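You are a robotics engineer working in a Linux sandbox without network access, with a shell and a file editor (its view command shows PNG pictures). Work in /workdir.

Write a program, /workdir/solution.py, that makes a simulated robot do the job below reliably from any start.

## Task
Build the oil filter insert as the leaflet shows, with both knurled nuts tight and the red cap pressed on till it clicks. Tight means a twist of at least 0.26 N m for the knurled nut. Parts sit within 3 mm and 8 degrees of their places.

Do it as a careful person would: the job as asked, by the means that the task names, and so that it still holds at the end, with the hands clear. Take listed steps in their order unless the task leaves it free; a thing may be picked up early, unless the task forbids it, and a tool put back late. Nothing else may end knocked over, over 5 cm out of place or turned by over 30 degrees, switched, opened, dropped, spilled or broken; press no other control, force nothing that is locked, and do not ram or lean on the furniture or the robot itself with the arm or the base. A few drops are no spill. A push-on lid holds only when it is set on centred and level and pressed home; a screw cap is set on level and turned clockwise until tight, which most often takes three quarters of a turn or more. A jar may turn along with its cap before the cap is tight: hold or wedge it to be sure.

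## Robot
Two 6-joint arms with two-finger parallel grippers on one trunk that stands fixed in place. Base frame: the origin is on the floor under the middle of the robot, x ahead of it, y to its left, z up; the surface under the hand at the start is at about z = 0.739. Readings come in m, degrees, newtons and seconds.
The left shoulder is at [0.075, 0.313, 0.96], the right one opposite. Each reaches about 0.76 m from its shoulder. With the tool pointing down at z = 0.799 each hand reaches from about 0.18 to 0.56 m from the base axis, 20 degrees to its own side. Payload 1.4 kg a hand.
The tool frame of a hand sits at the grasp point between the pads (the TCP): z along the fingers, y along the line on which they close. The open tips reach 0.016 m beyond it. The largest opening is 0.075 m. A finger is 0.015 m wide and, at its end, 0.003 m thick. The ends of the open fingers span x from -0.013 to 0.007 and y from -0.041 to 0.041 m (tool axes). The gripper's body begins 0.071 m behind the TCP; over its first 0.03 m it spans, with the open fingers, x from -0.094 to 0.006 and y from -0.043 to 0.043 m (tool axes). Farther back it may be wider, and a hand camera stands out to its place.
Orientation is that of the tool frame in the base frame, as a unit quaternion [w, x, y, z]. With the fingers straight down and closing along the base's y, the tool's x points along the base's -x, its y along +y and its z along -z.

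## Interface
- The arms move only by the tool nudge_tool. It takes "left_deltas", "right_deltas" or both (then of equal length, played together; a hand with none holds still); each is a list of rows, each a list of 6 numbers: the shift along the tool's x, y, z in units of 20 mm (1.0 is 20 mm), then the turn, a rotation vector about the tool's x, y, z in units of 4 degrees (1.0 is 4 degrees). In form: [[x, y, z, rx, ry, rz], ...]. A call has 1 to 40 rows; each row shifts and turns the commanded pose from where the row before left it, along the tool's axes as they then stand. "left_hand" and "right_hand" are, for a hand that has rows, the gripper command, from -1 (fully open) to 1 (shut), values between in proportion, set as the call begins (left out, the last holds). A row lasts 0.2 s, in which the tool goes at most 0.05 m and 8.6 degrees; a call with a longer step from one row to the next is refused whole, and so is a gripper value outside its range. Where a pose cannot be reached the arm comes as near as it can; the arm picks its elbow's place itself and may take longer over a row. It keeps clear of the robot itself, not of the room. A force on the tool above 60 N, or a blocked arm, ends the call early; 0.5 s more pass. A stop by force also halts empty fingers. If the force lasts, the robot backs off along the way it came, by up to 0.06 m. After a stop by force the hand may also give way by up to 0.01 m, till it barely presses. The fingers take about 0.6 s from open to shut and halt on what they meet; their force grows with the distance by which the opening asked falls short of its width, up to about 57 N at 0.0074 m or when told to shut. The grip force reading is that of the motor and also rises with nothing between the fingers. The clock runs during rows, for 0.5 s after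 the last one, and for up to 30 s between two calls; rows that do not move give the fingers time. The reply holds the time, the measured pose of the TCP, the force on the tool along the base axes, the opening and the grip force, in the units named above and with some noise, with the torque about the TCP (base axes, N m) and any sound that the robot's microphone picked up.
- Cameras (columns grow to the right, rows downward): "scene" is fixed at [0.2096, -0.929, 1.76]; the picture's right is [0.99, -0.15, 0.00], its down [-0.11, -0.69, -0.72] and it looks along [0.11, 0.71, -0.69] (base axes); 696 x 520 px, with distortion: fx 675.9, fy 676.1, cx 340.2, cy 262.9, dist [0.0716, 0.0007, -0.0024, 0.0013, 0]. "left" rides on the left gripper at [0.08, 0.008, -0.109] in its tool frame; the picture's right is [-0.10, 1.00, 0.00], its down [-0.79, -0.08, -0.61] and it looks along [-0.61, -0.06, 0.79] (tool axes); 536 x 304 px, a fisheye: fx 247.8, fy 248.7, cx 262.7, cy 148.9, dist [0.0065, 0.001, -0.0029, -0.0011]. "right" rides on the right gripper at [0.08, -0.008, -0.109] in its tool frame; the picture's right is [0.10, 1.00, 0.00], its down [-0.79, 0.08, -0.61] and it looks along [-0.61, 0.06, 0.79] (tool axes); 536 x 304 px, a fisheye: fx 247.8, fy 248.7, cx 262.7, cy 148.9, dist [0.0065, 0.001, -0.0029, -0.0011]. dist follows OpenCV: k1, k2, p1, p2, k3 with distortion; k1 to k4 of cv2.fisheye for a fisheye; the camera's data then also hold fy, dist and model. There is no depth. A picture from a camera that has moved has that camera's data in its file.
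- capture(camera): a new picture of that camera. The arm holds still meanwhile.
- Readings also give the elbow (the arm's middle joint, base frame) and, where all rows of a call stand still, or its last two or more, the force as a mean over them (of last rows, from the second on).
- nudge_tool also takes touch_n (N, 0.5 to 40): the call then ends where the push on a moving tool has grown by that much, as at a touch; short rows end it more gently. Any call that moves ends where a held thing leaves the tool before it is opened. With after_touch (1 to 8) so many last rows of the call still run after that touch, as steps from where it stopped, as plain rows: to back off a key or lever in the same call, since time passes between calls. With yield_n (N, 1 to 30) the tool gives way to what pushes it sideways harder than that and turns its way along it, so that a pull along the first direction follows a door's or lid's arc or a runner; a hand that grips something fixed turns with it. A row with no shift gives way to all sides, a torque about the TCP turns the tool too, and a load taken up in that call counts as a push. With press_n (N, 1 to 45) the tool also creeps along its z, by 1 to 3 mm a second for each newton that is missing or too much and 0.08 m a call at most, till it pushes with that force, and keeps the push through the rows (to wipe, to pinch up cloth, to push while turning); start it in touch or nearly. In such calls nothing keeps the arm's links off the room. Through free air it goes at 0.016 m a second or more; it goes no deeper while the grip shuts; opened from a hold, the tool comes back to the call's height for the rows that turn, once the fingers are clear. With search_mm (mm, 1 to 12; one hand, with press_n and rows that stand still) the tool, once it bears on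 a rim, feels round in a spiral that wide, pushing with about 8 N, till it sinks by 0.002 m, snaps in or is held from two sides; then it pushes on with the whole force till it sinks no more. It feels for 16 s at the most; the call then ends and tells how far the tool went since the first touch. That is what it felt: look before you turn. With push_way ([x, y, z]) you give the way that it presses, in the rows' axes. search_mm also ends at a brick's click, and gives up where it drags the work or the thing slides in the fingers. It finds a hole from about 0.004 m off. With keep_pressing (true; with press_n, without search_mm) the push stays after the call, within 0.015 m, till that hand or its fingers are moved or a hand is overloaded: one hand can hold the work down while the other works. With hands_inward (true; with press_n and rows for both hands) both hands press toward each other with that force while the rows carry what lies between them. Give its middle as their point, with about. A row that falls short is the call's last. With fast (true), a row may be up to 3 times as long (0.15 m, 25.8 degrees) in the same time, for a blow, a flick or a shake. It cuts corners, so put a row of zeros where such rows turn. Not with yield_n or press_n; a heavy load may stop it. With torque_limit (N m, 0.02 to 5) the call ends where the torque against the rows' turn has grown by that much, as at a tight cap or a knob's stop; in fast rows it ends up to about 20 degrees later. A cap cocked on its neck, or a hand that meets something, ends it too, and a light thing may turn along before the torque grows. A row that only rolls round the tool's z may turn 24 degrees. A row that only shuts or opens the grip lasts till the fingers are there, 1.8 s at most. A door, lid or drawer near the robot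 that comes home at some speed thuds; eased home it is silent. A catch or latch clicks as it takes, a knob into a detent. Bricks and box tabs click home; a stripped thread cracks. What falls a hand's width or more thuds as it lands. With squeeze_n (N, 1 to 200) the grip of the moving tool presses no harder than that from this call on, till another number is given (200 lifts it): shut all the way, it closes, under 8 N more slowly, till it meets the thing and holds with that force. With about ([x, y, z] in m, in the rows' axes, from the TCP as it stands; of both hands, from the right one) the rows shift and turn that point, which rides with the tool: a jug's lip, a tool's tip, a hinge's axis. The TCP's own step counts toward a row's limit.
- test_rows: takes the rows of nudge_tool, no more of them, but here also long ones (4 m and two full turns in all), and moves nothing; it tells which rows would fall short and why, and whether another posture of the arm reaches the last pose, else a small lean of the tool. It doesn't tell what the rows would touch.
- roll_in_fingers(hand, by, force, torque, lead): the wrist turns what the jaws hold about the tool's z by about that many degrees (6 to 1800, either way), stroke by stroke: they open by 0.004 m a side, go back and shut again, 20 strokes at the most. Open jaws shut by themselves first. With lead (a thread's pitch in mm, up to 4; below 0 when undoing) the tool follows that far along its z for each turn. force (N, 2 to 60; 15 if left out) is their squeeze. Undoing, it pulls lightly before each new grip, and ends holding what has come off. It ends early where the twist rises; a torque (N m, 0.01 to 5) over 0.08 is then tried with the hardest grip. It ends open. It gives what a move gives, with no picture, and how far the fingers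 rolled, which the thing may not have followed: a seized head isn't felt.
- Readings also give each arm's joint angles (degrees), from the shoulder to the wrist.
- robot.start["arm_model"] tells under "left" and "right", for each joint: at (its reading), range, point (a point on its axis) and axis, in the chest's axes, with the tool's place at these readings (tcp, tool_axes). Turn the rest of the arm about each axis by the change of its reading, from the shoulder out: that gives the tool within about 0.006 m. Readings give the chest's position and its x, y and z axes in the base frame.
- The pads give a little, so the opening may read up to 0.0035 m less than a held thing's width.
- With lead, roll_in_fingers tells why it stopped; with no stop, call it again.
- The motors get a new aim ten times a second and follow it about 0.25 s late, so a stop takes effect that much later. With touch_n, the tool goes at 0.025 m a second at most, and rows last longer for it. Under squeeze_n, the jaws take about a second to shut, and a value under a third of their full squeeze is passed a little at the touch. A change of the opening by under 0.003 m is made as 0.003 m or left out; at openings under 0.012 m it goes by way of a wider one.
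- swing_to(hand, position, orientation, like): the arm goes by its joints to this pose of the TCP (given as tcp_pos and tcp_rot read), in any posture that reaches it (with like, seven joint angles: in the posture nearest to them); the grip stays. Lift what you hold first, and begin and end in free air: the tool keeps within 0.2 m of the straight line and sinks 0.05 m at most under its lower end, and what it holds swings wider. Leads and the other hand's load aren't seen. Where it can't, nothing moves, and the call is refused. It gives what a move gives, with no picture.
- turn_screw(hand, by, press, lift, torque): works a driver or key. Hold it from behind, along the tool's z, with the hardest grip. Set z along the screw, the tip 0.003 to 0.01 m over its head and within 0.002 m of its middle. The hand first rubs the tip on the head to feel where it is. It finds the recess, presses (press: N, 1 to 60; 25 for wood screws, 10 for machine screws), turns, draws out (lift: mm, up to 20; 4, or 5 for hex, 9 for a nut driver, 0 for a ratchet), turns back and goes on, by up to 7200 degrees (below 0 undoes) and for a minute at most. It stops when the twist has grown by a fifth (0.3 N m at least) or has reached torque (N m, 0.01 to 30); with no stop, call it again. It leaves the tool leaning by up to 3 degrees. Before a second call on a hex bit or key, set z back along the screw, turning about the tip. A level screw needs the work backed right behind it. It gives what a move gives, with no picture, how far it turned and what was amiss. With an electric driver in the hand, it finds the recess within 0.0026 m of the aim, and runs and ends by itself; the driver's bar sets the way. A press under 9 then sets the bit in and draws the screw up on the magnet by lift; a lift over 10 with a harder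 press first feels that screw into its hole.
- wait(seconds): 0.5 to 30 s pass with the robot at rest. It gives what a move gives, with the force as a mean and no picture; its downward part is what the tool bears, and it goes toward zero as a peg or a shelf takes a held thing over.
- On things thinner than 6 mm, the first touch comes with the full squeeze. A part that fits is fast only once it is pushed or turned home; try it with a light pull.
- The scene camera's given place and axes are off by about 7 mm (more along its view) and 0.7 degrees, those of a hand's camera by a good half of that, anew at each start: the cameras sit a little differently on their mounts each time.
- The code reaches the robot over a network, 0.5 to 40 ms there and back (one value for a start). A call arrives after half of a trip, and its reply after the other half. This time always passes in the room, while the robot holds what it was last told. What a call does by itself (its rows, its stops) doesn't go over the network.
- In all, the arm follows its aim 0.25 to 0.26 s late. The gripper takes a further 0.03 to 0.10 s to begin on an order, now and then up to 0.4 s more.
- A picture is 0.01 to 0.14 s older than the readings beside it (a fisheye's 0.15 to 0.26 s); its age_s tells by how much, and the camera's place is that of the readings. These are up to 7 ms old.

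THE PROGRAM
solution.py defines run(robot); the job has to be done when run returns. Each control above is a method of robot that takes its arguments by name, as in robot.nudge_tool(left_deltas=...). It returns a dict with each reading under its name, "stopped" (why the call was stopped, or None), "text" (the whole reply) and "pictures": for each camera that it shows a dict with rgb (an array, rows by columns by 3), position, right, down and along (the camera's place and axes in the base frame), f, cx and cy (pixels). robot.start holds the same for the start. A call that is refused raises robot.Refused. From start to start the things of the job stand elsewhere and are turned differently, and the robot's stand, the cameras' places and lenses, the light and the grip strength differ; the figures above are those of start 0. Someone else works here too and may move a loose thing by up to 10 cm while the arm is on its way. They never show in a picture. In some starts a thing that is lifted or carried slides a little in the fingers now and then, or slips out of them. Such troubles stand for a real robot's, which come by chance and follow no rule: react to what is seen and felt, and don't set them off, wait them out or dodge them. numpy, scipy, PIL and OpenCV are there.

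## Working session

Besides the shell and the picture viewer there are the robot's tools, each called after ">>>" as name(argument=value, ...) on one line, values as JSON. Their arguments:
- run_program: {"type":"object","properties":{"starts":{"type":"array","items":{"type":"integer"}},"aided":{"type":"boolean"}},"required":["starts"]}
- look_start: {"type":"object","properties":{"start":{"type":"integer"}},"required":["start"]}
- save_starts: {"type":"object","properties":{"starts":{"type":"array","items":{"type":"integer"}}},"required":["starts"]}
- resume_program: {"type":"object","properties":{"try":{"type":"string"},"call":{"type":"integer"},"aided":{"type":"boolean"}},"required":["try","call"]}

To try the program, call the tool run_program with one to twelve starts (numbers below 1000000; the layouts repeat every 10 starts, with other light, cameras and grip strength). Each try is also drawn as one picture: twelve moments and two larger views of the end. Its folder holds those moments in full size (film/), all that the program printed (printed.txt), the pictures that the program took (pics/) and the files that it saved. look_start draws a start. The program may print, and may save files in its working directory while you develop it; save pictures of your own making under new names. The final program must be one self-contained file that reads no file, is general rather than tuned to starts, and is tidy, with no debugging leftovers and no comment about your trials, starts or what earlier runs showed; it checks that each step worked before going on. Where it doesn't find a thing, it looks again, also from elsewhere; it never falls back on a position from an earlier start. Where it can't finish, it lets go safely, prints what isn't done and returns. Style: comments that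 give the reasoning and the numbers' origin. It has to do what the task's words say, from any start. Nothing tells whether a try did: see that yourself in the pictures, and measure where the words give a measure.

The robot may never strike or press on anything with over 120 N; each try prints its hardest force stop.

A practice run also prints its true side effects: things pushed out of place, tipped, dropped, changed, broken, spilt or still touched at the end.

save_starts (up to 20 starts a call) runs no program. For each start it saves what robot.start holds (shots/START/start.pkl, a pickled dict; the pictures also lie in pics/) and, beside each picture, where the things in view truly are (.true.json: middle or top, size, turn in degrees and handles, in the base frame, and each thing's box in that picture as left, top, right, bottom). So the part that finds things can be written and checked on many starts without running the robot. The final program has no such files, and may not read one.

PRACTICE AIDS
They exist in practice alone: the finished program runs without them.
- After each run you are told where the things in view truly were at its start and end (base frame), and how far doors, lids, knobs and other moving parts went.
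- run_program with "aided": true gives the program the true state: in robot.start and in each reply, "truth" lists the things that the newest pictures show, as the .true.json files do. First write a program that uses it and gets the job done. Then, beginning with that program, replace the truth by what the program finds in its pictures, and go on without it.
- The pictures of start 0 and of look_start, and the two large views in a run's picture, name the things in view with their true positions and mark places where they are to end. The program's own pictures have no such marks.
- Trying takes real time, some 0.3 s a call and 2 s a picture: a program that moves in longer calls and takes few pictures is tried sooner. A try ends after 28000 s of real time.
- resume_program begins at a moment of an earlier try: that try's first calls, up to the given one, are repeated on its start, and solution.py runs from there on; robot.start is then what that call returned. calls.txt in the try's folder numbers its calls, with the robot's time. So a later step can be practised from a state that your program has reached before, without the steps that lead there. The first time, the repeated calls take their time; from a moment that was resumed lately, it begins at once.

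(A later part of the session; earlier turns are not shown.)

```bash
cd /workdir; ls src; wc -l src/*; cat src/k_job.py
```

```text
a_basics.py
b_vision.py
c_parts.py
d_hand.py
e_model.py
f_arm.py
g_space.py
h_a_search.py
h_bench.py
i_plan.py
j_job.py
k_job.py
   179 src/a_basics.py
   277 src/b_vision.py
   213 src/c_parts.py
    49 src/d_hand.py
   118 src/e_model.py
   224 src/f_arm.py
   118 src/g_space.py
   101 src/h_a_search.py
   414 src/h_bench.py
    82 src/i_plan.py
   254 src/j_job.py
   166 src/k_job.py
  2195 total


# ---------------------------------------------------------------- the job

class Job(Handling):
    ATTEMPTS = 8  # at one seat, before giving up
    # A free nut reads 0.05 N m, and readings scatter by 0.1: FIRM is safely past the 0.26 asked
    # for. Pads that creep before that have to show ENOUGH, which is less than they gave in motion.
    FIRM, ENOUGH = 0.44, 0.29

    def __init__(self, robot):
        super().__init__(robot)
        self.fast = []  # nuts that are tight, and the cap once it has clicked

    def to_do(self):
        return [seat for seat in self.seats
                if seat not in self.things or seat.shape in (NUT, CAP) and seat not in self.fast]

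    def build(self):
        self.get_ready()
        self.look_around()
        attempts, in_doubt = collections.Counter(), False
        while self.to_do() or in_doubt:
            seat = (self.to_do() or self.seats[-1:])[0]
            # The plate covers all that went before, so that is looked over first.
            in_doubt |= seat.shape is PLATE and not attempts[seat]
            attempts[seat] += 1
            if attempts[seat] > 2 * self.ATTEMPTS:
                raise Trouble(f"too many attempts at the {seat.shape.name}")
            try:
                if in_doubt:
                    self.free_hands()
                    self.look_around(seat.shape)
                    in_doubt = False
                else:
                    self.work_on(seat)
            except Trouble as trouble:
                print(f"Looking again, since {trouble}.")
                say(' TROUBLE', self.arms[0].robot.n, trouble)
                in_doubt = True

    def work_on(self, seat):
        if seat.shape is NUT and seat in self.things:
            return self.tighten(seat)
        if seat in self.things:
            _, arm, index, _ = self.plan([seat], seat)
            self.grasp(arm, seat, index)
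            return self.click_on(arm)
        arm = self.fetch(seat)
        # A hand that leans far gives way at the wrist and cannot press; it takes the cap anew.
        if seat.shape is CAP and arm.held is seat and lean_of(arm.tool) > 138 * DEG:
            return self.click_on(arm)
        self.let_go(arm)

    def fetch(self, seat):
        """Sets a part in the seat, or down on its way there; returns the arm, which still holds it."""
        loose = [thing for thing in self.things if thing.shape is seat.shape and thing not in self.seats]
        if not loose:
            raise Trouble(f"no loose {seat.shape.name} is to be seen")
        in_the_way = [thing for thing in loose if norm(thing.middle[:2]) < BASE.radius]
        thing, arm, index, place = self.plan(in_the_way or loose, seat)
        say(arm.robot.n, seat.shape.name[:5], arm.name[0], '%.0f/%.0f' % (LEANS[index[1]] / DEG, seat.shape.holds[index[0]] * 1e3), '' if place is seat else 'STOPOVER', end='')
        self.fast = [other for other in self.fast if other is not seat]
        self.grasp(arm, thing, index)
        self.lift(arm, thing, 4 * MM)
        for listener in self.arms:
            listener.heard = ""
        self.put(arm, place)
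        return arm

    def strokes(self, nut):
        """The arm that turns the nut best, its grasp, and the headings at which a stroke starts and ends."""
        order, options = np.argsort(-wrap(SPINS)), []
        for arm in self.arms:
            cost = rate_grasps(Space(arm, self.posts(arm)), nut, NARROW + MM)[0]
            for lean, grasp, row in zip(LEANS, grasp_poses(NUT)[0, :, 0], cost):
                for fits, run in itertools.groupby(order, lambda k: row[k] < 0.7):
                    run = wrap(SPINS[list(run)])
                    half = min(np.ptp(run) / 2, 66 * DEG)
                    if fits and half > 10 * DEG:
                        options.append((half - 0.6 * abs(lean), arm, grasp, run.mean() + half, run.mean() - half))
        if not options:
            raise Trouble("no hand can turn the nut")
        return max(options, key=lambda option: option[0])[1:]

    def tighten(self, seat):
        """Runs a nut down by its six turns, stroke by stroke: the leaning hand swings round the rod."""
        nut = Thing(NUT, upright([*seat.place[:2], PLATE_TOP + MM]))
        arm, grasp, first, last = self.strokes(nut)
        at = lambda heading: upright(nut.place, heading) @ grasp
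        arc = lambda a, b, step: at(np.linspace(a, b, int(abs(a - b) / step) + 2)[1:])
        heading = lambda T: yaw_of(T @ inv(grasp))
        opening = 2 * (NUT.radius + NARROW + MM)
        self.stand_aside(self.other(arm))
        self.go_near(arm, at(first), opening)
        arm.approach(at(first), (14, 5))
        say(arm.robot.n, 'stroke', arm.name, round(180 - lean_of(grasp) / DEG), round(first / DEG), round(last / DEG), end='')
        turns, peaks = 0, []  # peaks are the twists reached since the nut last ran freely
        # Joint friction alone can pass 0.2 N m, so before the last turn it takes more to count.
        while turns < 9 and len(peaks) < 8 and sum(peak > self.FIRM for peak in peaks) < 1 + (turns < 5.5):
            arm.rest(4, opening=0)
            if abs(arm.width - 2 * NUT.radius) > 4 * MM:
                raise Trouble("the fingers missed the nut")
            step, limit = (3 * DEG, 0.2) if turns > 5.5 or peaks else (6 * DEG, 0.4)
            stopped = arm.trace(arc(first, last, step), torque_limit=limit)
            reached = heading(arm.tool)
            turns += max(first - reached, 10 * DEG) / (2 * np.pi)
            peaks = peaks if first - reached < 45 * DEG else []
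            # The faster the turn, the more twist creeping pads pass on.
            onward = np.arange(reached, last, -(2 + len(peaks) / 2) * DEG)[1:9]
            if stopped and len(onward):
                say('\n  turns %.2f' % turns, arm.robot.n, end='')
                peaks = [peak for peak in peaks + [self.twist(arm, at(onward))] if peak > 0.2]
            arm.rest(3, opening=opening)
            arm.trace(arc(heading(arm.target), first, 6 * DEG))
            arm.droop = (arm.droop + arm.meant - arm.q) / 2
        self.withdraw(arm)
        if max(peaks, default=0) < self.ENOUGH:
            raise Trouble("the nut does not get tight")
        seat.T = upright([*seat.place[:2], PLATE_TOP])
        self.fast.append(seat)

    def twist(self, arm, poses):
        """Turns on through the poses till the twist is firm; returns the most that two readings in a row gave."""
        readings, most = [0], 0
        for T in poses:
            arm.trace([T])
            readings.append(arm.reply[arm.name + "_ft_torque"][2])
            say(' %.2f' % readings[-1], NUTYAW(arm), end='')
            most = max(most, np.mean(readings[-2:]))
            if most > self.FIRM or readings[-1] > 0.6 or (len(readings) > 4 and most < 0.15):
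                break
        arm.glide(arm.tool)
        return most

    def click_on(self, arm):
        """Presses the held cap on, harder each time till it clicks, and lets it go. The fingers keep
        it level. The same push frees a shaft that sticks in the plate."""
        cap, give = arm.held, 2 * MM  # of pads and links, under the 6 N that keep the cap down in between
        arm.bear(-6, 2)
        for force in (22, 36, 48, 48):  # a push fit takes up to 38 N, and the links' give costs a tenth
            arm.push(force)
            self.raise_top(arm.carried[2, 3] + give - cap.place[2])
            note(str(force), offset(arm.carried, pose(CAP_LEVEL * EZ)), arm.heard)
            arm.glide(shifted(cap.T, -give * EZ) @ inv(arm.grip))
            if any("snap" in listener.heard for listener in self.arms) and cap.place[2] < CAP_LEVEL + 4 * MM and force > PRESS:
                self.raise_top(CAP_LEVEL - cap.place[2])
                self.fast.append(cap)
                return self.let_go(arm)
        raise Trouble("the cap did not click")


def run(robot):
    job = Job(robot)
    try:
        job.build()
    except Trouble as trouble:
        print(f"Giving up: {trouble}.")
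    try:
        job.free_hands()
        for arm in job.arms:
            job.stand_aside(arm)
    except Trouble as trouble:
        print(f"The hands are not clear: {trouble}.")
    left = [seat.shape.name + (" (set on, but not fast)" if seat in job.things else "") for seat in job.to_do()]
    print("Not done: " + ", ".join(left) + "." if left else "The oil filter insert is built.")
```

```bash
cd /workdir; cat src/f_arm.py
```

```text
# ---------------------------------------------------------------- one arm

class Arm:
    """Moves one arm in the world. Postures q are joint readings, with the right arm's signs."""
    ROW_SHIFT, ROW_TURN = 28 * MM, 6 * DEG  # well inside a row's limits of 50 mm and 8.6 degrees
    # Friction lets a motor trail its aim by up to SLACK, and its gears let the link trail the
    # motor by up to LASH. Both were measured by moving the joints to and fro.
    SLACK = np.array([0.12, 0.3, 0.2, 0.17, 0.17, 0.15]) * DEG
    LASH = np.array([0.115, 0, 0, 0, 0.07, 0.04]) * DEG
    STIFFNESS = np.array([80, 80, 80, 10, 10, 10])  # N m per radian, from torque against deflection
    REST = 3  # still rows at the end of a move; with fewer the arm is still swinging when read

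    def __init__(self, robot, name, world):
        self.robot, self.name, self.side = robot, name, 1 if name == "left" else -1
        self.foot = np.array(robot.start["chest position"]) + [0.06, 0.3 * self.side, 0]
        self.lash, self.opening = np.zeros(6), OPEN
        self.load = 0.0  # the upward force on the held thing, or with the fingertips, that the aim allows for
        self.heard = ""
        self.read(robot.start)
        self.forget_aim()
        self.first_picture = robot.start["pictures"][name]
        mount = inv(self.read_pose) @ given_pose(self.first_picture)
        self.model = ArmModel(pose(self.foot - world), mount)
        self.held, self.grip = None, None  # the thing in the fingers, and its pose in the tool's frame

    def read(self, reply):
        """Takes in a reply. Joint angles and tool pose are both rounded, so they are merged."""
        self.reply = reply
        self.width = reply[self.name + "_width"]
        self.heard += reply.get("heard") or ""
        w, *xyz = reply[self.name + "_tcp_rot"]
        self.read_pose = pose(reply[self.name + "_tcp_pos"], Rotation.from_quat([*xyz, w]).as_matrix())
        q = np.delete(reply[self.name + "_joint angles"], 2) * DEG
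        if self.side > 0:
            q = q * [-1, 1, 1, 1, -1, -1] + [0, 0, 0, 0, np.pi, 0]
        T, points, axes = chain(q)
        J = motion_per_joint(points, axes, T[:3, 3])
        rounding = np.diag(np.r_[[0.1 * MM] * 3, [0.04 * DEG] * 3] ** 2) / (0.035 * DEG) ** 2
        self.motors = q + J.T @ np.linalg.solve(J @ J.T + rounding, offset(self.read_pose, shifted(T, self.foot)))

    @property
    def q(self):
        return self.motors - self.lash

    @property
    def lead(self):
        return self.slack + self.lash

    @property
    def tool(self):
        return self.model.tool(self.q)

    @property
    def carried(self):
        return self.tool @ self.grip

    def send(self, postures, opening=None, **options):
        """One row for each posture. Tells whether a torque limit ended the move."""
        if opening is not None:
            self.opening = opening
            options[self.name + "_hand"] = float(np.clip(1 - 2 * opening / OPEN, -1, 1))
        for first in range(0, len(postures), 40):
            part = np.vstack([self.aim, postures[first:first + 40]])
            T = chain(part)[0]
            steps = inv(T[:-1]) @ T[1:]
            rows = np.c_[steps[:, :3, 3] / (20 * MM), rot_log(steps[:, :3, :3]) / (4 * DEG)]
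            options[self.name + "_deltas"] = rows.round(5).tolist()
            before = self.motors
            try:
                self.read(self.robot.nudge_tool(**options))
            except self.robot.Refused as refusal:
                raise Trouble(f"the {self.name} arm refused a move: {refusal}") from refusal
            self.take_up(part, before)
            stopped = self.reply["stopped"]
            if stopped:
                self.forget_aim()
            self.check_hold()
            if stopped and "torque_limit" not in options:
                raise Trouble(f"the {self.name} arm was {stopped}")
            if stopped:
                return True
        return False

    def check_hold(self):
        if self.held and self.width < 6 * MM:
            name, self.held, self.load = self.held.shape.name, None, 0.0
            raise Trouble(f"the {name} slipped out of the fingers")

    def take_up(self, aims, before):
        """Keeps track of slack and lash along a path of aims, which moved the motors from before."""
        path = []
        for aim in aims[1:]:
            self.aim, self.slack = aim, np.clip(self.slack + aim - self.aim, -self.SLACK, self.SLACK)
            path.append(aim - self.slack)
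        for step in np.diff([before, *(path - path[-1] + self.motors)], axis=0):
            self.lash = np.clip(self.lash + step, -self.LASH, self.LASH)

    def forget_aim(self):
        """After a stop, the robot aims at where the arm is."""
        self.aim, (self.slack, self.droop) = self.motors, np.zeros((2, 6))
        self.load = max(self.load, 0.0)

    def strain(self, q):
        """How far the soft joints give way to the load at the posture q."""
        T, points, axes = self.model.links(q)
        at = point(T @ self.grip, self.held.shape.height / 2 * EZ) if self.held else point(T, FINGERTIP)
        return motion_per_joint(points, axes, at)[2] * self.load / self.STIFFNESS

    @property
    def meant(self):
        """The posture that the aim stands for; droop is by how much the arm misses it."""
        return self.aim - self.lead - self.strain(self.q)

    @property
    def target(self):
        """Where the tool would be if nothing but the load acted on it."""
        return self.model.tool(self.meant - self.droop)

    def bear(self, load, step=1.0):
        """Takes up a load by step newtons a row, without moving. A load below 0 presses down."""
        rows, unloaded = int(abs(load - self.load) / step) + 2, self.aim - self.strain(self.q)
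        self.load = load
        ramp = list(np.linspace(self.aim, unloaded + self.strain(self.q), rows))
        return self.send(ramp[1:] + ramp[-1:] * self.REST)

    def push(self, force):
        """Presses down with that force for a moment. Kept up, more than 30 N count as a blocked arm."""
        load, unloaded = self.load, self.aim - self.strain(self.q)
        self.load = -force
        peak, self.load = unloaded + self.strain(self.q), load
        self.send(self.rows_to(self.aim, peak) + [peak] + self.rows_to(peak, self.aim) + [self.aim] * self.REST)

    def rest(self, rows=1, **options):
        return self.send([self.aim] * rows, **options)

    def rows_to(self, a, b):
        """Postures from a to b that start and end gently."""
        T = chain(np.linspace(a, b, 9))[0]
        steps = inv(T[:-1]) @ T[1:]
        count = 8 * max(norm(steps[:, :3, 3], axis=1).max() / self.ROW_SHIFT,
                        norm(rot_log(steps[:, :3, :3]), axis=1).max() / self.ROW_TURN)
        speed = np.r_[0.3, 0.7, np.ones(int(count)), 0.7, 0.3]
        return list(a + np.outer(np.cumsum(speed) / speed.sum(), b - a))

    def follow(self, corners, **options):
        """Goes through free air by way of these postures."""
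        corners = [self.aim, *(q + self.strain(q) for q in corners)]
        rows = [q for a, b in zip(corners, corners[1:]) for q in self.rows_to(a, b)]
        self.send(rows + rows[-1:] * self.REST, **options)
        if abs(self.q - self.meant).max() > 4 * DEG:
            self.forget_aim()
            raise Trouble(f"the {self.name} arm fell short")
        # The robot's own aim is not told, and rounding lets this copy of it drift.
        self.aim = self.aim + (0.1 if self.held else 0.4) * (self.q - self.meant)
        self.droop = self.meant - self.q

    def line(self, T, start, step):
        """Poses along the straight line from the pose start to T."""
        d = offset(T, start)
        count = int(max(norm(d[:3]) / step, norm(d[3:]) / self.ROW_TURN) + 0.999) or 1
        return [moved(start, d * k / count) for k in range(1, count + 1)]

    def aims_for(self, poses):
        """The aims that take the tool through the poses. They lead it by the dead band."""
        q, room = self.model.joints(np.array([self.target, *poses]))
        if room[1:].min() < min(room[0], 0) - 1 * DEG:
            raise Trouble(f"the {self.name} arm does not reach there")
        rows, lead, most = [], self.lead, self.SLACK + self.LASH
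        for posture, step in zip(q[1:], np.diff(q, axis=0)):
            lead = np.clip(lead + 8 * step, -most, most)
            rows.append(self.meant + posture - q[0] + lead + self.strain(posture))
        return rows

    def trace(self, poses, **options):
        """Takes the tool through the poses, one a row."""
        rows = self.aims_for(poses)
        return self.send(rows + rows[-1:] * self.REST, **options)

    def land(self, T):
        """Goes to T in three rows and hands the held thing's weight over to what is under it there.
        Otherwise the soft wrist would spring up when it lets go."""
        rows = self.aims_for([moved(self.target, offset(T, self.target) * k / 3) for k in (1, 2, 3, 3)])
        rows.append(rows[-1] - self.strain(self.model.joints(T)[0]))
        self.load = 0.0
        self.send(rows)

    def glide(self, T, step=8 * MM, **options):
        """Goes along a straight line to T, by at most step a row."""
        return self.trace(self.line(T, self.target, step), **options)

    def approach(self, T, legs, back=None):
        """Glides to T through free air. Every call ends half a millimetre off at random, so the
        droop is averaged over stops at these distances (mm) before T; going back would add slack."""
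        back = unit(self.target[:3, 3] - T[:3, 3]) if back is None else back
        for count, left in enumerate((*legs, 0)):
            self.glide(shifted(T, back * left * MM))
            self.droop = self.droop + (self.meant - self.q - self.droop) / (1.4 + 0.5 * count)

    def view(self, picture):
        return View(picture, self.model.camera(self.q), hand_blockers(self.width, self.model.mount))

    def look(self):
        """A new picture. It is a quarter of a second old, so the arm first stands that long."""
        self.read(self.robot.wait(seconds=0.5))
        self.check_hold()
        return self.view(self.robot.capture(camera=self.name)["pictures"][self.name])

    def balls(self, q, width, loaded=True):
        """The hand, the arm's links and the held thing as balls in the world, for each posture."""
        T, points, axes = self.model.links(q)
        own = hand_balls(width)
        if self.held and loaded:
            load = self.held.shape.balls
            own = np.vstack([own, np.c_[apply(self.grip, load[:, :3]), load[:, 3]]])
        motor = points[..., 4:5, :] - 30 * MM * axes[..., 4:5, :]  # the fifth joint's stands out along its axis
        centres = np.concatenate([apply(T, own[:, :3]), LINK_BALLS @ points[..., 1:5, :], motor], -2)
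        return centres, np.r_[own[:, 3], [LINK_RADIUS] * (len(LINK_BALLS) + 1)]


# Balls on the links, as blends of shoulder, elbow, wrist and the hand's hub.
LINK_RADIUS = 45 * MM
LINK_BALLS = np.vstack([np.linspace([0.4, 0.6, 0, 0], [0, 1, 0, 0], 2),
                        np.linspace([0, 0.8, 0.2, 0], [0, 0, 1, 0], 5), [0, 0, 0.5, 0.5]])
```

```bash
cd /workdir; cat src/j_job.py
```

```text
# ---------------------------------------------------------------- moving parts

class Handling(Bench):
    """Takes a part from where it is and sets it in a place."""

    def __init__(self, robot):
        super().__init__(robot)
        self.tried = []  # the tool's pose at each grasp so far; where a second is needed, another is better

    def plan(self, things, seat, gaps=(WIDE, NARROW)):
        """The first move of the best way to get one of the things into the seat: thing, arm, grasp
        index and place. Where no grasp suits both ends, it is set down and taken anew in between."""
        def rate(thing, gap=gaps[0]):
            tools = thing.T @ grasp_poses(thing.shape)
            stale = sum(0.5 * np.exp(-((tools - T) ** 2 @ [4, 4, 4, 3000]).sum(-1)) for T in self.tried)
            return [stale + rate_grasps(Space(arm, self.posts(arm, [thing])), thing, gap) for arm in self.arms]

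        def best_move(taking):
            moves = [(np.inf,)]
            for place, (onward, leaving) in goals.items():
                for arm, *costs in zip(self.arms, taking, leaving):
                    cost, index = best_grasp(seat.shape, *costs)
                    moves.append((cost + onward, arm, index, place))
            return min(moves, key=lambda move: move[0])

        starts, goals, stops = {thing: rate(thing) for thing in things}, {seat: (0, rate(seat, gaps[1]))}, None
        for _ in range(4):
            thing = min(starts, key=lambda thing: best_move(starts[thing])[0])
            cost, *move = best_move(starts[thing])
            if cost < np.inf:
                return thing, *move
            stops = stops or {stop: rate(stop) for stop in self.stopovers(thing)}
            goals = {stop: (best_move(costs)[0], costs) for stop, costs in stops.items()}
        if PINCH in gaps:
            raise Trouble(f"no hand can bring a {seat.shape.name} to its place")
        return self.plan(things, seat, (PINCH, PINCH))

    def roomy_spots(self):
        """The spot with the most room in each third of the bench's near half."""
        spots = grid(np.arange(-0.18, 0.02, 0.01), np.arange(-0.39, 0.39, 0.01), [0.0]).reshape(-1, 3, 26, 3)
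        posts = np.vstack([t.shape.posts(t.T) for t in self.standing()])
        return [third[post_gaps(third, np.array([60 * MM]), posts).min(1).argmax(), 0]
                for third in spots.swapaxes(0, 1).reshape(3, -1, 1, 3)]

    def stopovers(self, thing):
        """Free places for a thing: empty slots, and every steady way of resting on the roomy spots."""
        shape = thing.shape
        # So near the bench the hand tips by 85 degrees at most; from 102 a part falls onto its side by itself.
        rests = shape.rests + [shape.resting(102 * DEG)] * bool(thing.T[2, 2] < -0.9)
        places = [Thing(shape, upright(spot, yaw) @ rest) for spot in self.roomy_spots() for rest in rests
                  for yaw in np.arange(0, 360, 45 if abs(rest[2, 2]) < 0.9 or shape.period else 360) * DEG]
        return ([slot for slot in self.slots if slot.shape is shape and slot not in self.things]
                + [place for place in places if place.middle[2] < 30 * MM and self.elbow_room(place) > 12 * MM])

    def confirm(self, arm, thing, reach):
        """Where a new picture shows the thing, which has to be within reach of where it was noted."""
        fit = self.locate(thing, [arm.look()], level_shifts(reach), NEAR)
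        note('seen', offset(fit.T, thing.T), int(fit.support * 100))
        if fit.support < SEEN * (1 if thing.T[2, 2] > 0.9 else 0.7):  # lying steel mirrors the bench and shows less
            raise Trouble(f"the {thing.shape.name} is not where it should be")
        return fit.T

    def grasp(self, arm, thing, index):
        """Shuts the fingers on a thing where it is."""
        shape = thing.shape
        grasp, width = grasp_poses(shape)[index], shape.width_at(shape.holds[index[0]])
        self.tried.append(thing.T @ grasp)
        self.stand_aside(self.other(arm))
        room = self.space(arm, [thing]).gaps(arm.model.joints(thing.T @ grasp[None])[0], width)[0, :-3].min()
        self.go_near(arm, thing.T @ grasp, width + 2 * np.clip(room, PINCH, WIDE))
        thing.T = self.confirm(arm, thing, 8 * MM)
        arm.approach(thing.T @ grasp, (14, 5))
        note('at', offset(arm.tool, thing.T @ grasp))
        if norm(offset(arm.tool, thing.T @ grasp)[:3]) > 4.5 * MM:
            raise Trouble(f"something keeps the hand from the {shape.name}")
        arm.rest(6, opening=0)
        if abs(arm.width + 1.2 * MM - width) > 3 * MM:  # the pads give by about 1.2 mm
            raise Trouble(f"the fingers missed the {shape.name}")
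        arm.held, arm.grip = thing, inv(arm.tool) @ thing.T
        arm.grip[1, 3] -= point(arm.grip, grasp[2, 3] * EZ)[1]  # the fingers centre what they hold

    def go_near(self, arm, T, opening):
        self.go(arm, arm.model.joints(way_out(self.space(arm), T, opening))[0], opening)

    def lift(self, arm, place, step, spare=FREE):
        """Raises the held thing straight up till a picture shows that it is free of the place."""
        level = place.place[2] + place.depth + spare
        if arm.load <= 0:
            arm.bear(WEIGHTS[arm.held.shape])
        for _ in range(4):
            arm.glide(shifted(arm.target, max(level + 3 * MM - arm.carried[2, 3], 0) * EZ), step)
            self.check_grip(arm)
            if arm.carried[2, 3] > level - 3 * MM:
                return
        raise Trouble(f"the {arm.held.shape.name} does not come free")

    def check_grip(self, arm):
        """Sees how the held thing sits in the fingers. It may have slid, and swung between the pads."""
        view = arm.look()
        based = self.sight_base(arm, view)
        shape, columns = arm.held.shape, self.columns([arm.held])
        pivot = pose(inv(arm.grip)[:3, 3])
        outline = lambda view, T: shape.outline(view, T @ inv(pivot), columns)
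        prior = belief([MM, 0.7 * MM, MM], np.array([0.7, 1.2, 0.7]) * DEG, arm.tool[:3, :3])
        expected = arm.carried @ pivot
        fit = Fit([view], outline, expected, prior)
        for swings in ([0], np.arange(-15, 16, 1.5)):
            slide, swing = grid(np.arange(-min(shape.height / 2, 65 * MM), 12 * MM, 0.7 * MM), swings).T
            poses = pose(expected[:3, 3] + np.outer(slide, expected[:3, 2]),
                         arm.tool[:3, :3] @ turn(1, swing * DEG) @ arm.grip[:3, :3])
            other = Fit([view], outline, best_pose([view], outline, expected, poses)[0], prior)
            fit = other if other.support > fit.support + 0.05 else fit
        before = arm.grip
        note('grip', offset(inv(arm.tool) @ fit.T @ inv(pivot), before), int(fit.support * 100), 'B' * based)
        if fit.support < 0.85 * SEEN:  # the dark fingers and their shadow swallow some of its edges
            raise Trouble(f"the {shape.name} does not sit right in the fingers")
        arm.grip = inv(arm.tool) @ fit.T @ inv(pivot)

    def put(self, arm, place):
        """Sets the held thing in its place. Where it does not enter, it is tried on a spiral out to 4 mm."""
        for k in range(10):
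            goal = self.line_up(arm, place, turn(2, 2.4 * k)[:, 0] * np.sqrt(k) * 1.3 * MM)
            try:
                seated = self.lower(arm, goal, place)
                if seated and (arm.load or place.shape not in ON_SHAFT):
                    self.settle(arm, goal)
            except Trouble:
                if arm.held:
                    self.lift(arm, place, BRISK, 30 * MM)  # what is under it may have been jolted up
                raise
            if seated:
                self.things.remove(arm.held)
                self.things.append(place)
                place.T, arm.held = pose(place.place, goal[:3, :3]), place
                return
            self.lift(arm, place, BRISK)
        raise Trouble(f"the {place.shape.name} does not go in")

    def line_up(self, arm, place, shift):
        """Brings the held thing over its place, and anew if pictures from there call for another pose."""
        for _ in range(3):
            goal, noted = self.bring(arm, shifted(place.T, shift), place.depth), place.T
            planned = goal @ inv(arm.grip)
            self.check_grip(arm)
            if place.shape is GEAR and place in self.seats:
                self.sight_square(arm.look())
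            goal = moved(goal, offset(place.T, noted))
            change = offset(goal @ inv(arm.grip), planned)
            if norm(change[:3]) < 3 * MM and norm(change[3:]) < 2.5 * DEG:
                break
        return goal

    def bring(self, arm, T, depth):
        """Carries the held thing to above T, or a like pose that suits the hand better; returns that."""
        shape = arm.held.shape
        goals = T @ pose(R=turn(2, np.arange(0, 2 * np.pi - 1e-6, shape.period or 5 * DEG)))
        tools = goals @ inv(arm.grip)
        space = Space(arm, self.posts(arm), loaded=False)
        cost = rate_poses(space, tools, depth + FREE, arm.width + 2 * NARROW, 3 * MM)
        if cost.min() == np.inf:
            raise Trouble(f"the {shape.name} is held so that it cannot be set in")
        # It arrives as high as the arm reaches, in case it has slid on the way.
        q, room = arm.model.joints(shifted(tools[cost.argmin()], np.outer(depth + FREE + np.arange(0, 25, 4) * MM, EZ)))
        self.go(arm, q[room >= min(room[0], 2 * DEG)][-1])
        return goals[cost.argmin()]

    def lower(self, arm, goal, place):
        """Lets the held thing down to goal, and tells if it got there. A short first stride shows
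        whether it enters, but the plate, which jostles the shaft all the way, goes down in one."""
        above = lambda height: shifted(goal, height * EZ) @ inv(arm.grip)
        level = lambda: arm.carried[2, 3] - goal[2, 3]
        arm.approach(above(place.mouth + 4 * MM), ((place.depth - place.mouth) / MM + 6, 4, 2), EZ)
        note('hover', offset(arm.carried, goal))
        weight, aimed = arm.load, 0 if place.shape is PLATE else place.mouth - 9 * MM
        while True:
            expected = max(min(level() - 6 * MM, place.mouth - 4 * MM), 3 * MM)
            if aimed > 4 * MM:
                arm.glide(above(aimed))
            else:
                arm.land(above(0))
                arm.load = weight * (level() > 3 * MM)
            if level() > expected:
                # A light push helps it over a chamfer or past friction, but not past a flat rim.
                note('caught', offset(arm.carried, goal))
                arm.glide(above(level() - 2 * MM), BRISK)
                arm.bear(weight - 3, 2)
                arm.load = weight
            if not 3 * MM < level() <= expected:
                break
            aimed = level() - 2 * BRISK
        if 4 * MM < level() < place.mouth - 4 * MM:
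            self.check_grip(arm)  # it may have slid down ahead of the fingers
        note('end', offset(arm.carried, goal))
        return level() < 6 * MM  # no seat has a ledge that low

    def settle(self, arm, goal):
        """Takes all strain off the held thing and sets it straight: a tall one that is let go a
        degree off plumb rocks and may jump out."""
        if arm.load:
            arm.bear(0, 2)
        aim = pose(arm.carried[:3, 3] - MM * EZ, goal[:3, :3])
        arm.glide(aim @ inv(arm.grip), BRISK)
        for _ in range(5):
            askew = np.cross(arm.carried[:3, 2], goal[:3, 2])
            say(' askew %.2f' % (norm(askew) / DEG), end='')
            if norm(askew) * arm.held.shape.height < 0.6 * MM:
                break
            aim = moved(aim, np.r_[0, 0, 0, 0.7 * askew])
            arm.glide(aim @ inv(arm.grip))

    def let_go(self, arm):
        """Lets the held thing go, and sees that it stays in its place, or how it comes to lie on the bench."""
        thing, arm.held = arm.held, None
        self.withdraw(arm)
        if thing.depth:
            self.confirm(arm, thing, 2 * MM)
        elif not self.examine(thing):
            raise Trouble(f"the {thing.shape.name} has rolled off")

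    def withdraw(self, arm):
        """Opens the fingers, if they are shut, and takes the hand a little way off."""
        if arm.load:
            arm.bear(0, 3)
        if arm.opening == 0:
            arm.rest(4, opening=min(arm.width + 2 * NARROW + 2 * MM, OPEN))
        arm.glide(way_out(self.space(arm), arm.tool, arm.opening))

    def set_aside(self, arm):
        """Lets the held thing down on a roomy spot just as it hangs. It has to be looked for anew."""
        stand = arm.model.stand[:3, 3]
        spot = min(self.roomy_spots(), key=lambda spot: abs(spot[1] - stand[1]))
        T = pose(spot, attitude(np.arctan2(spot[1] - stand[1], spot[0] - stand[0]), 20 * DEG))
        centres, radii = arm.balls(arm.model.joints(T)[0], arm.width)
        T = shifted(T, -(centres[:, 2] - radii).min() * EZ)
        self.go(arm, arm.model.joints(shifted(T, 30 * MM * EZ))[0])
        arm.glide(T, 4 * MM)
        self.things.remove(arm.held)
        arm.held = None
        self.withdraw(arm)

    def free_hands(self):
        """Puts back what a hand holds, and takes both hands off the work."""
        for arm in self.arms:
            if arm.held:
                with contextlib.suppress(Trouble):
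                    if arm.held not in self.seats:
                        self.put(arm, arm.held)
                    self.let_go(arm)
            if arm.held:
                self.set_aside(arm)
            elif self.space(arm).clearance(arm.q, arm.width) < 8 * MM:
                self.withdraw(arm)
```

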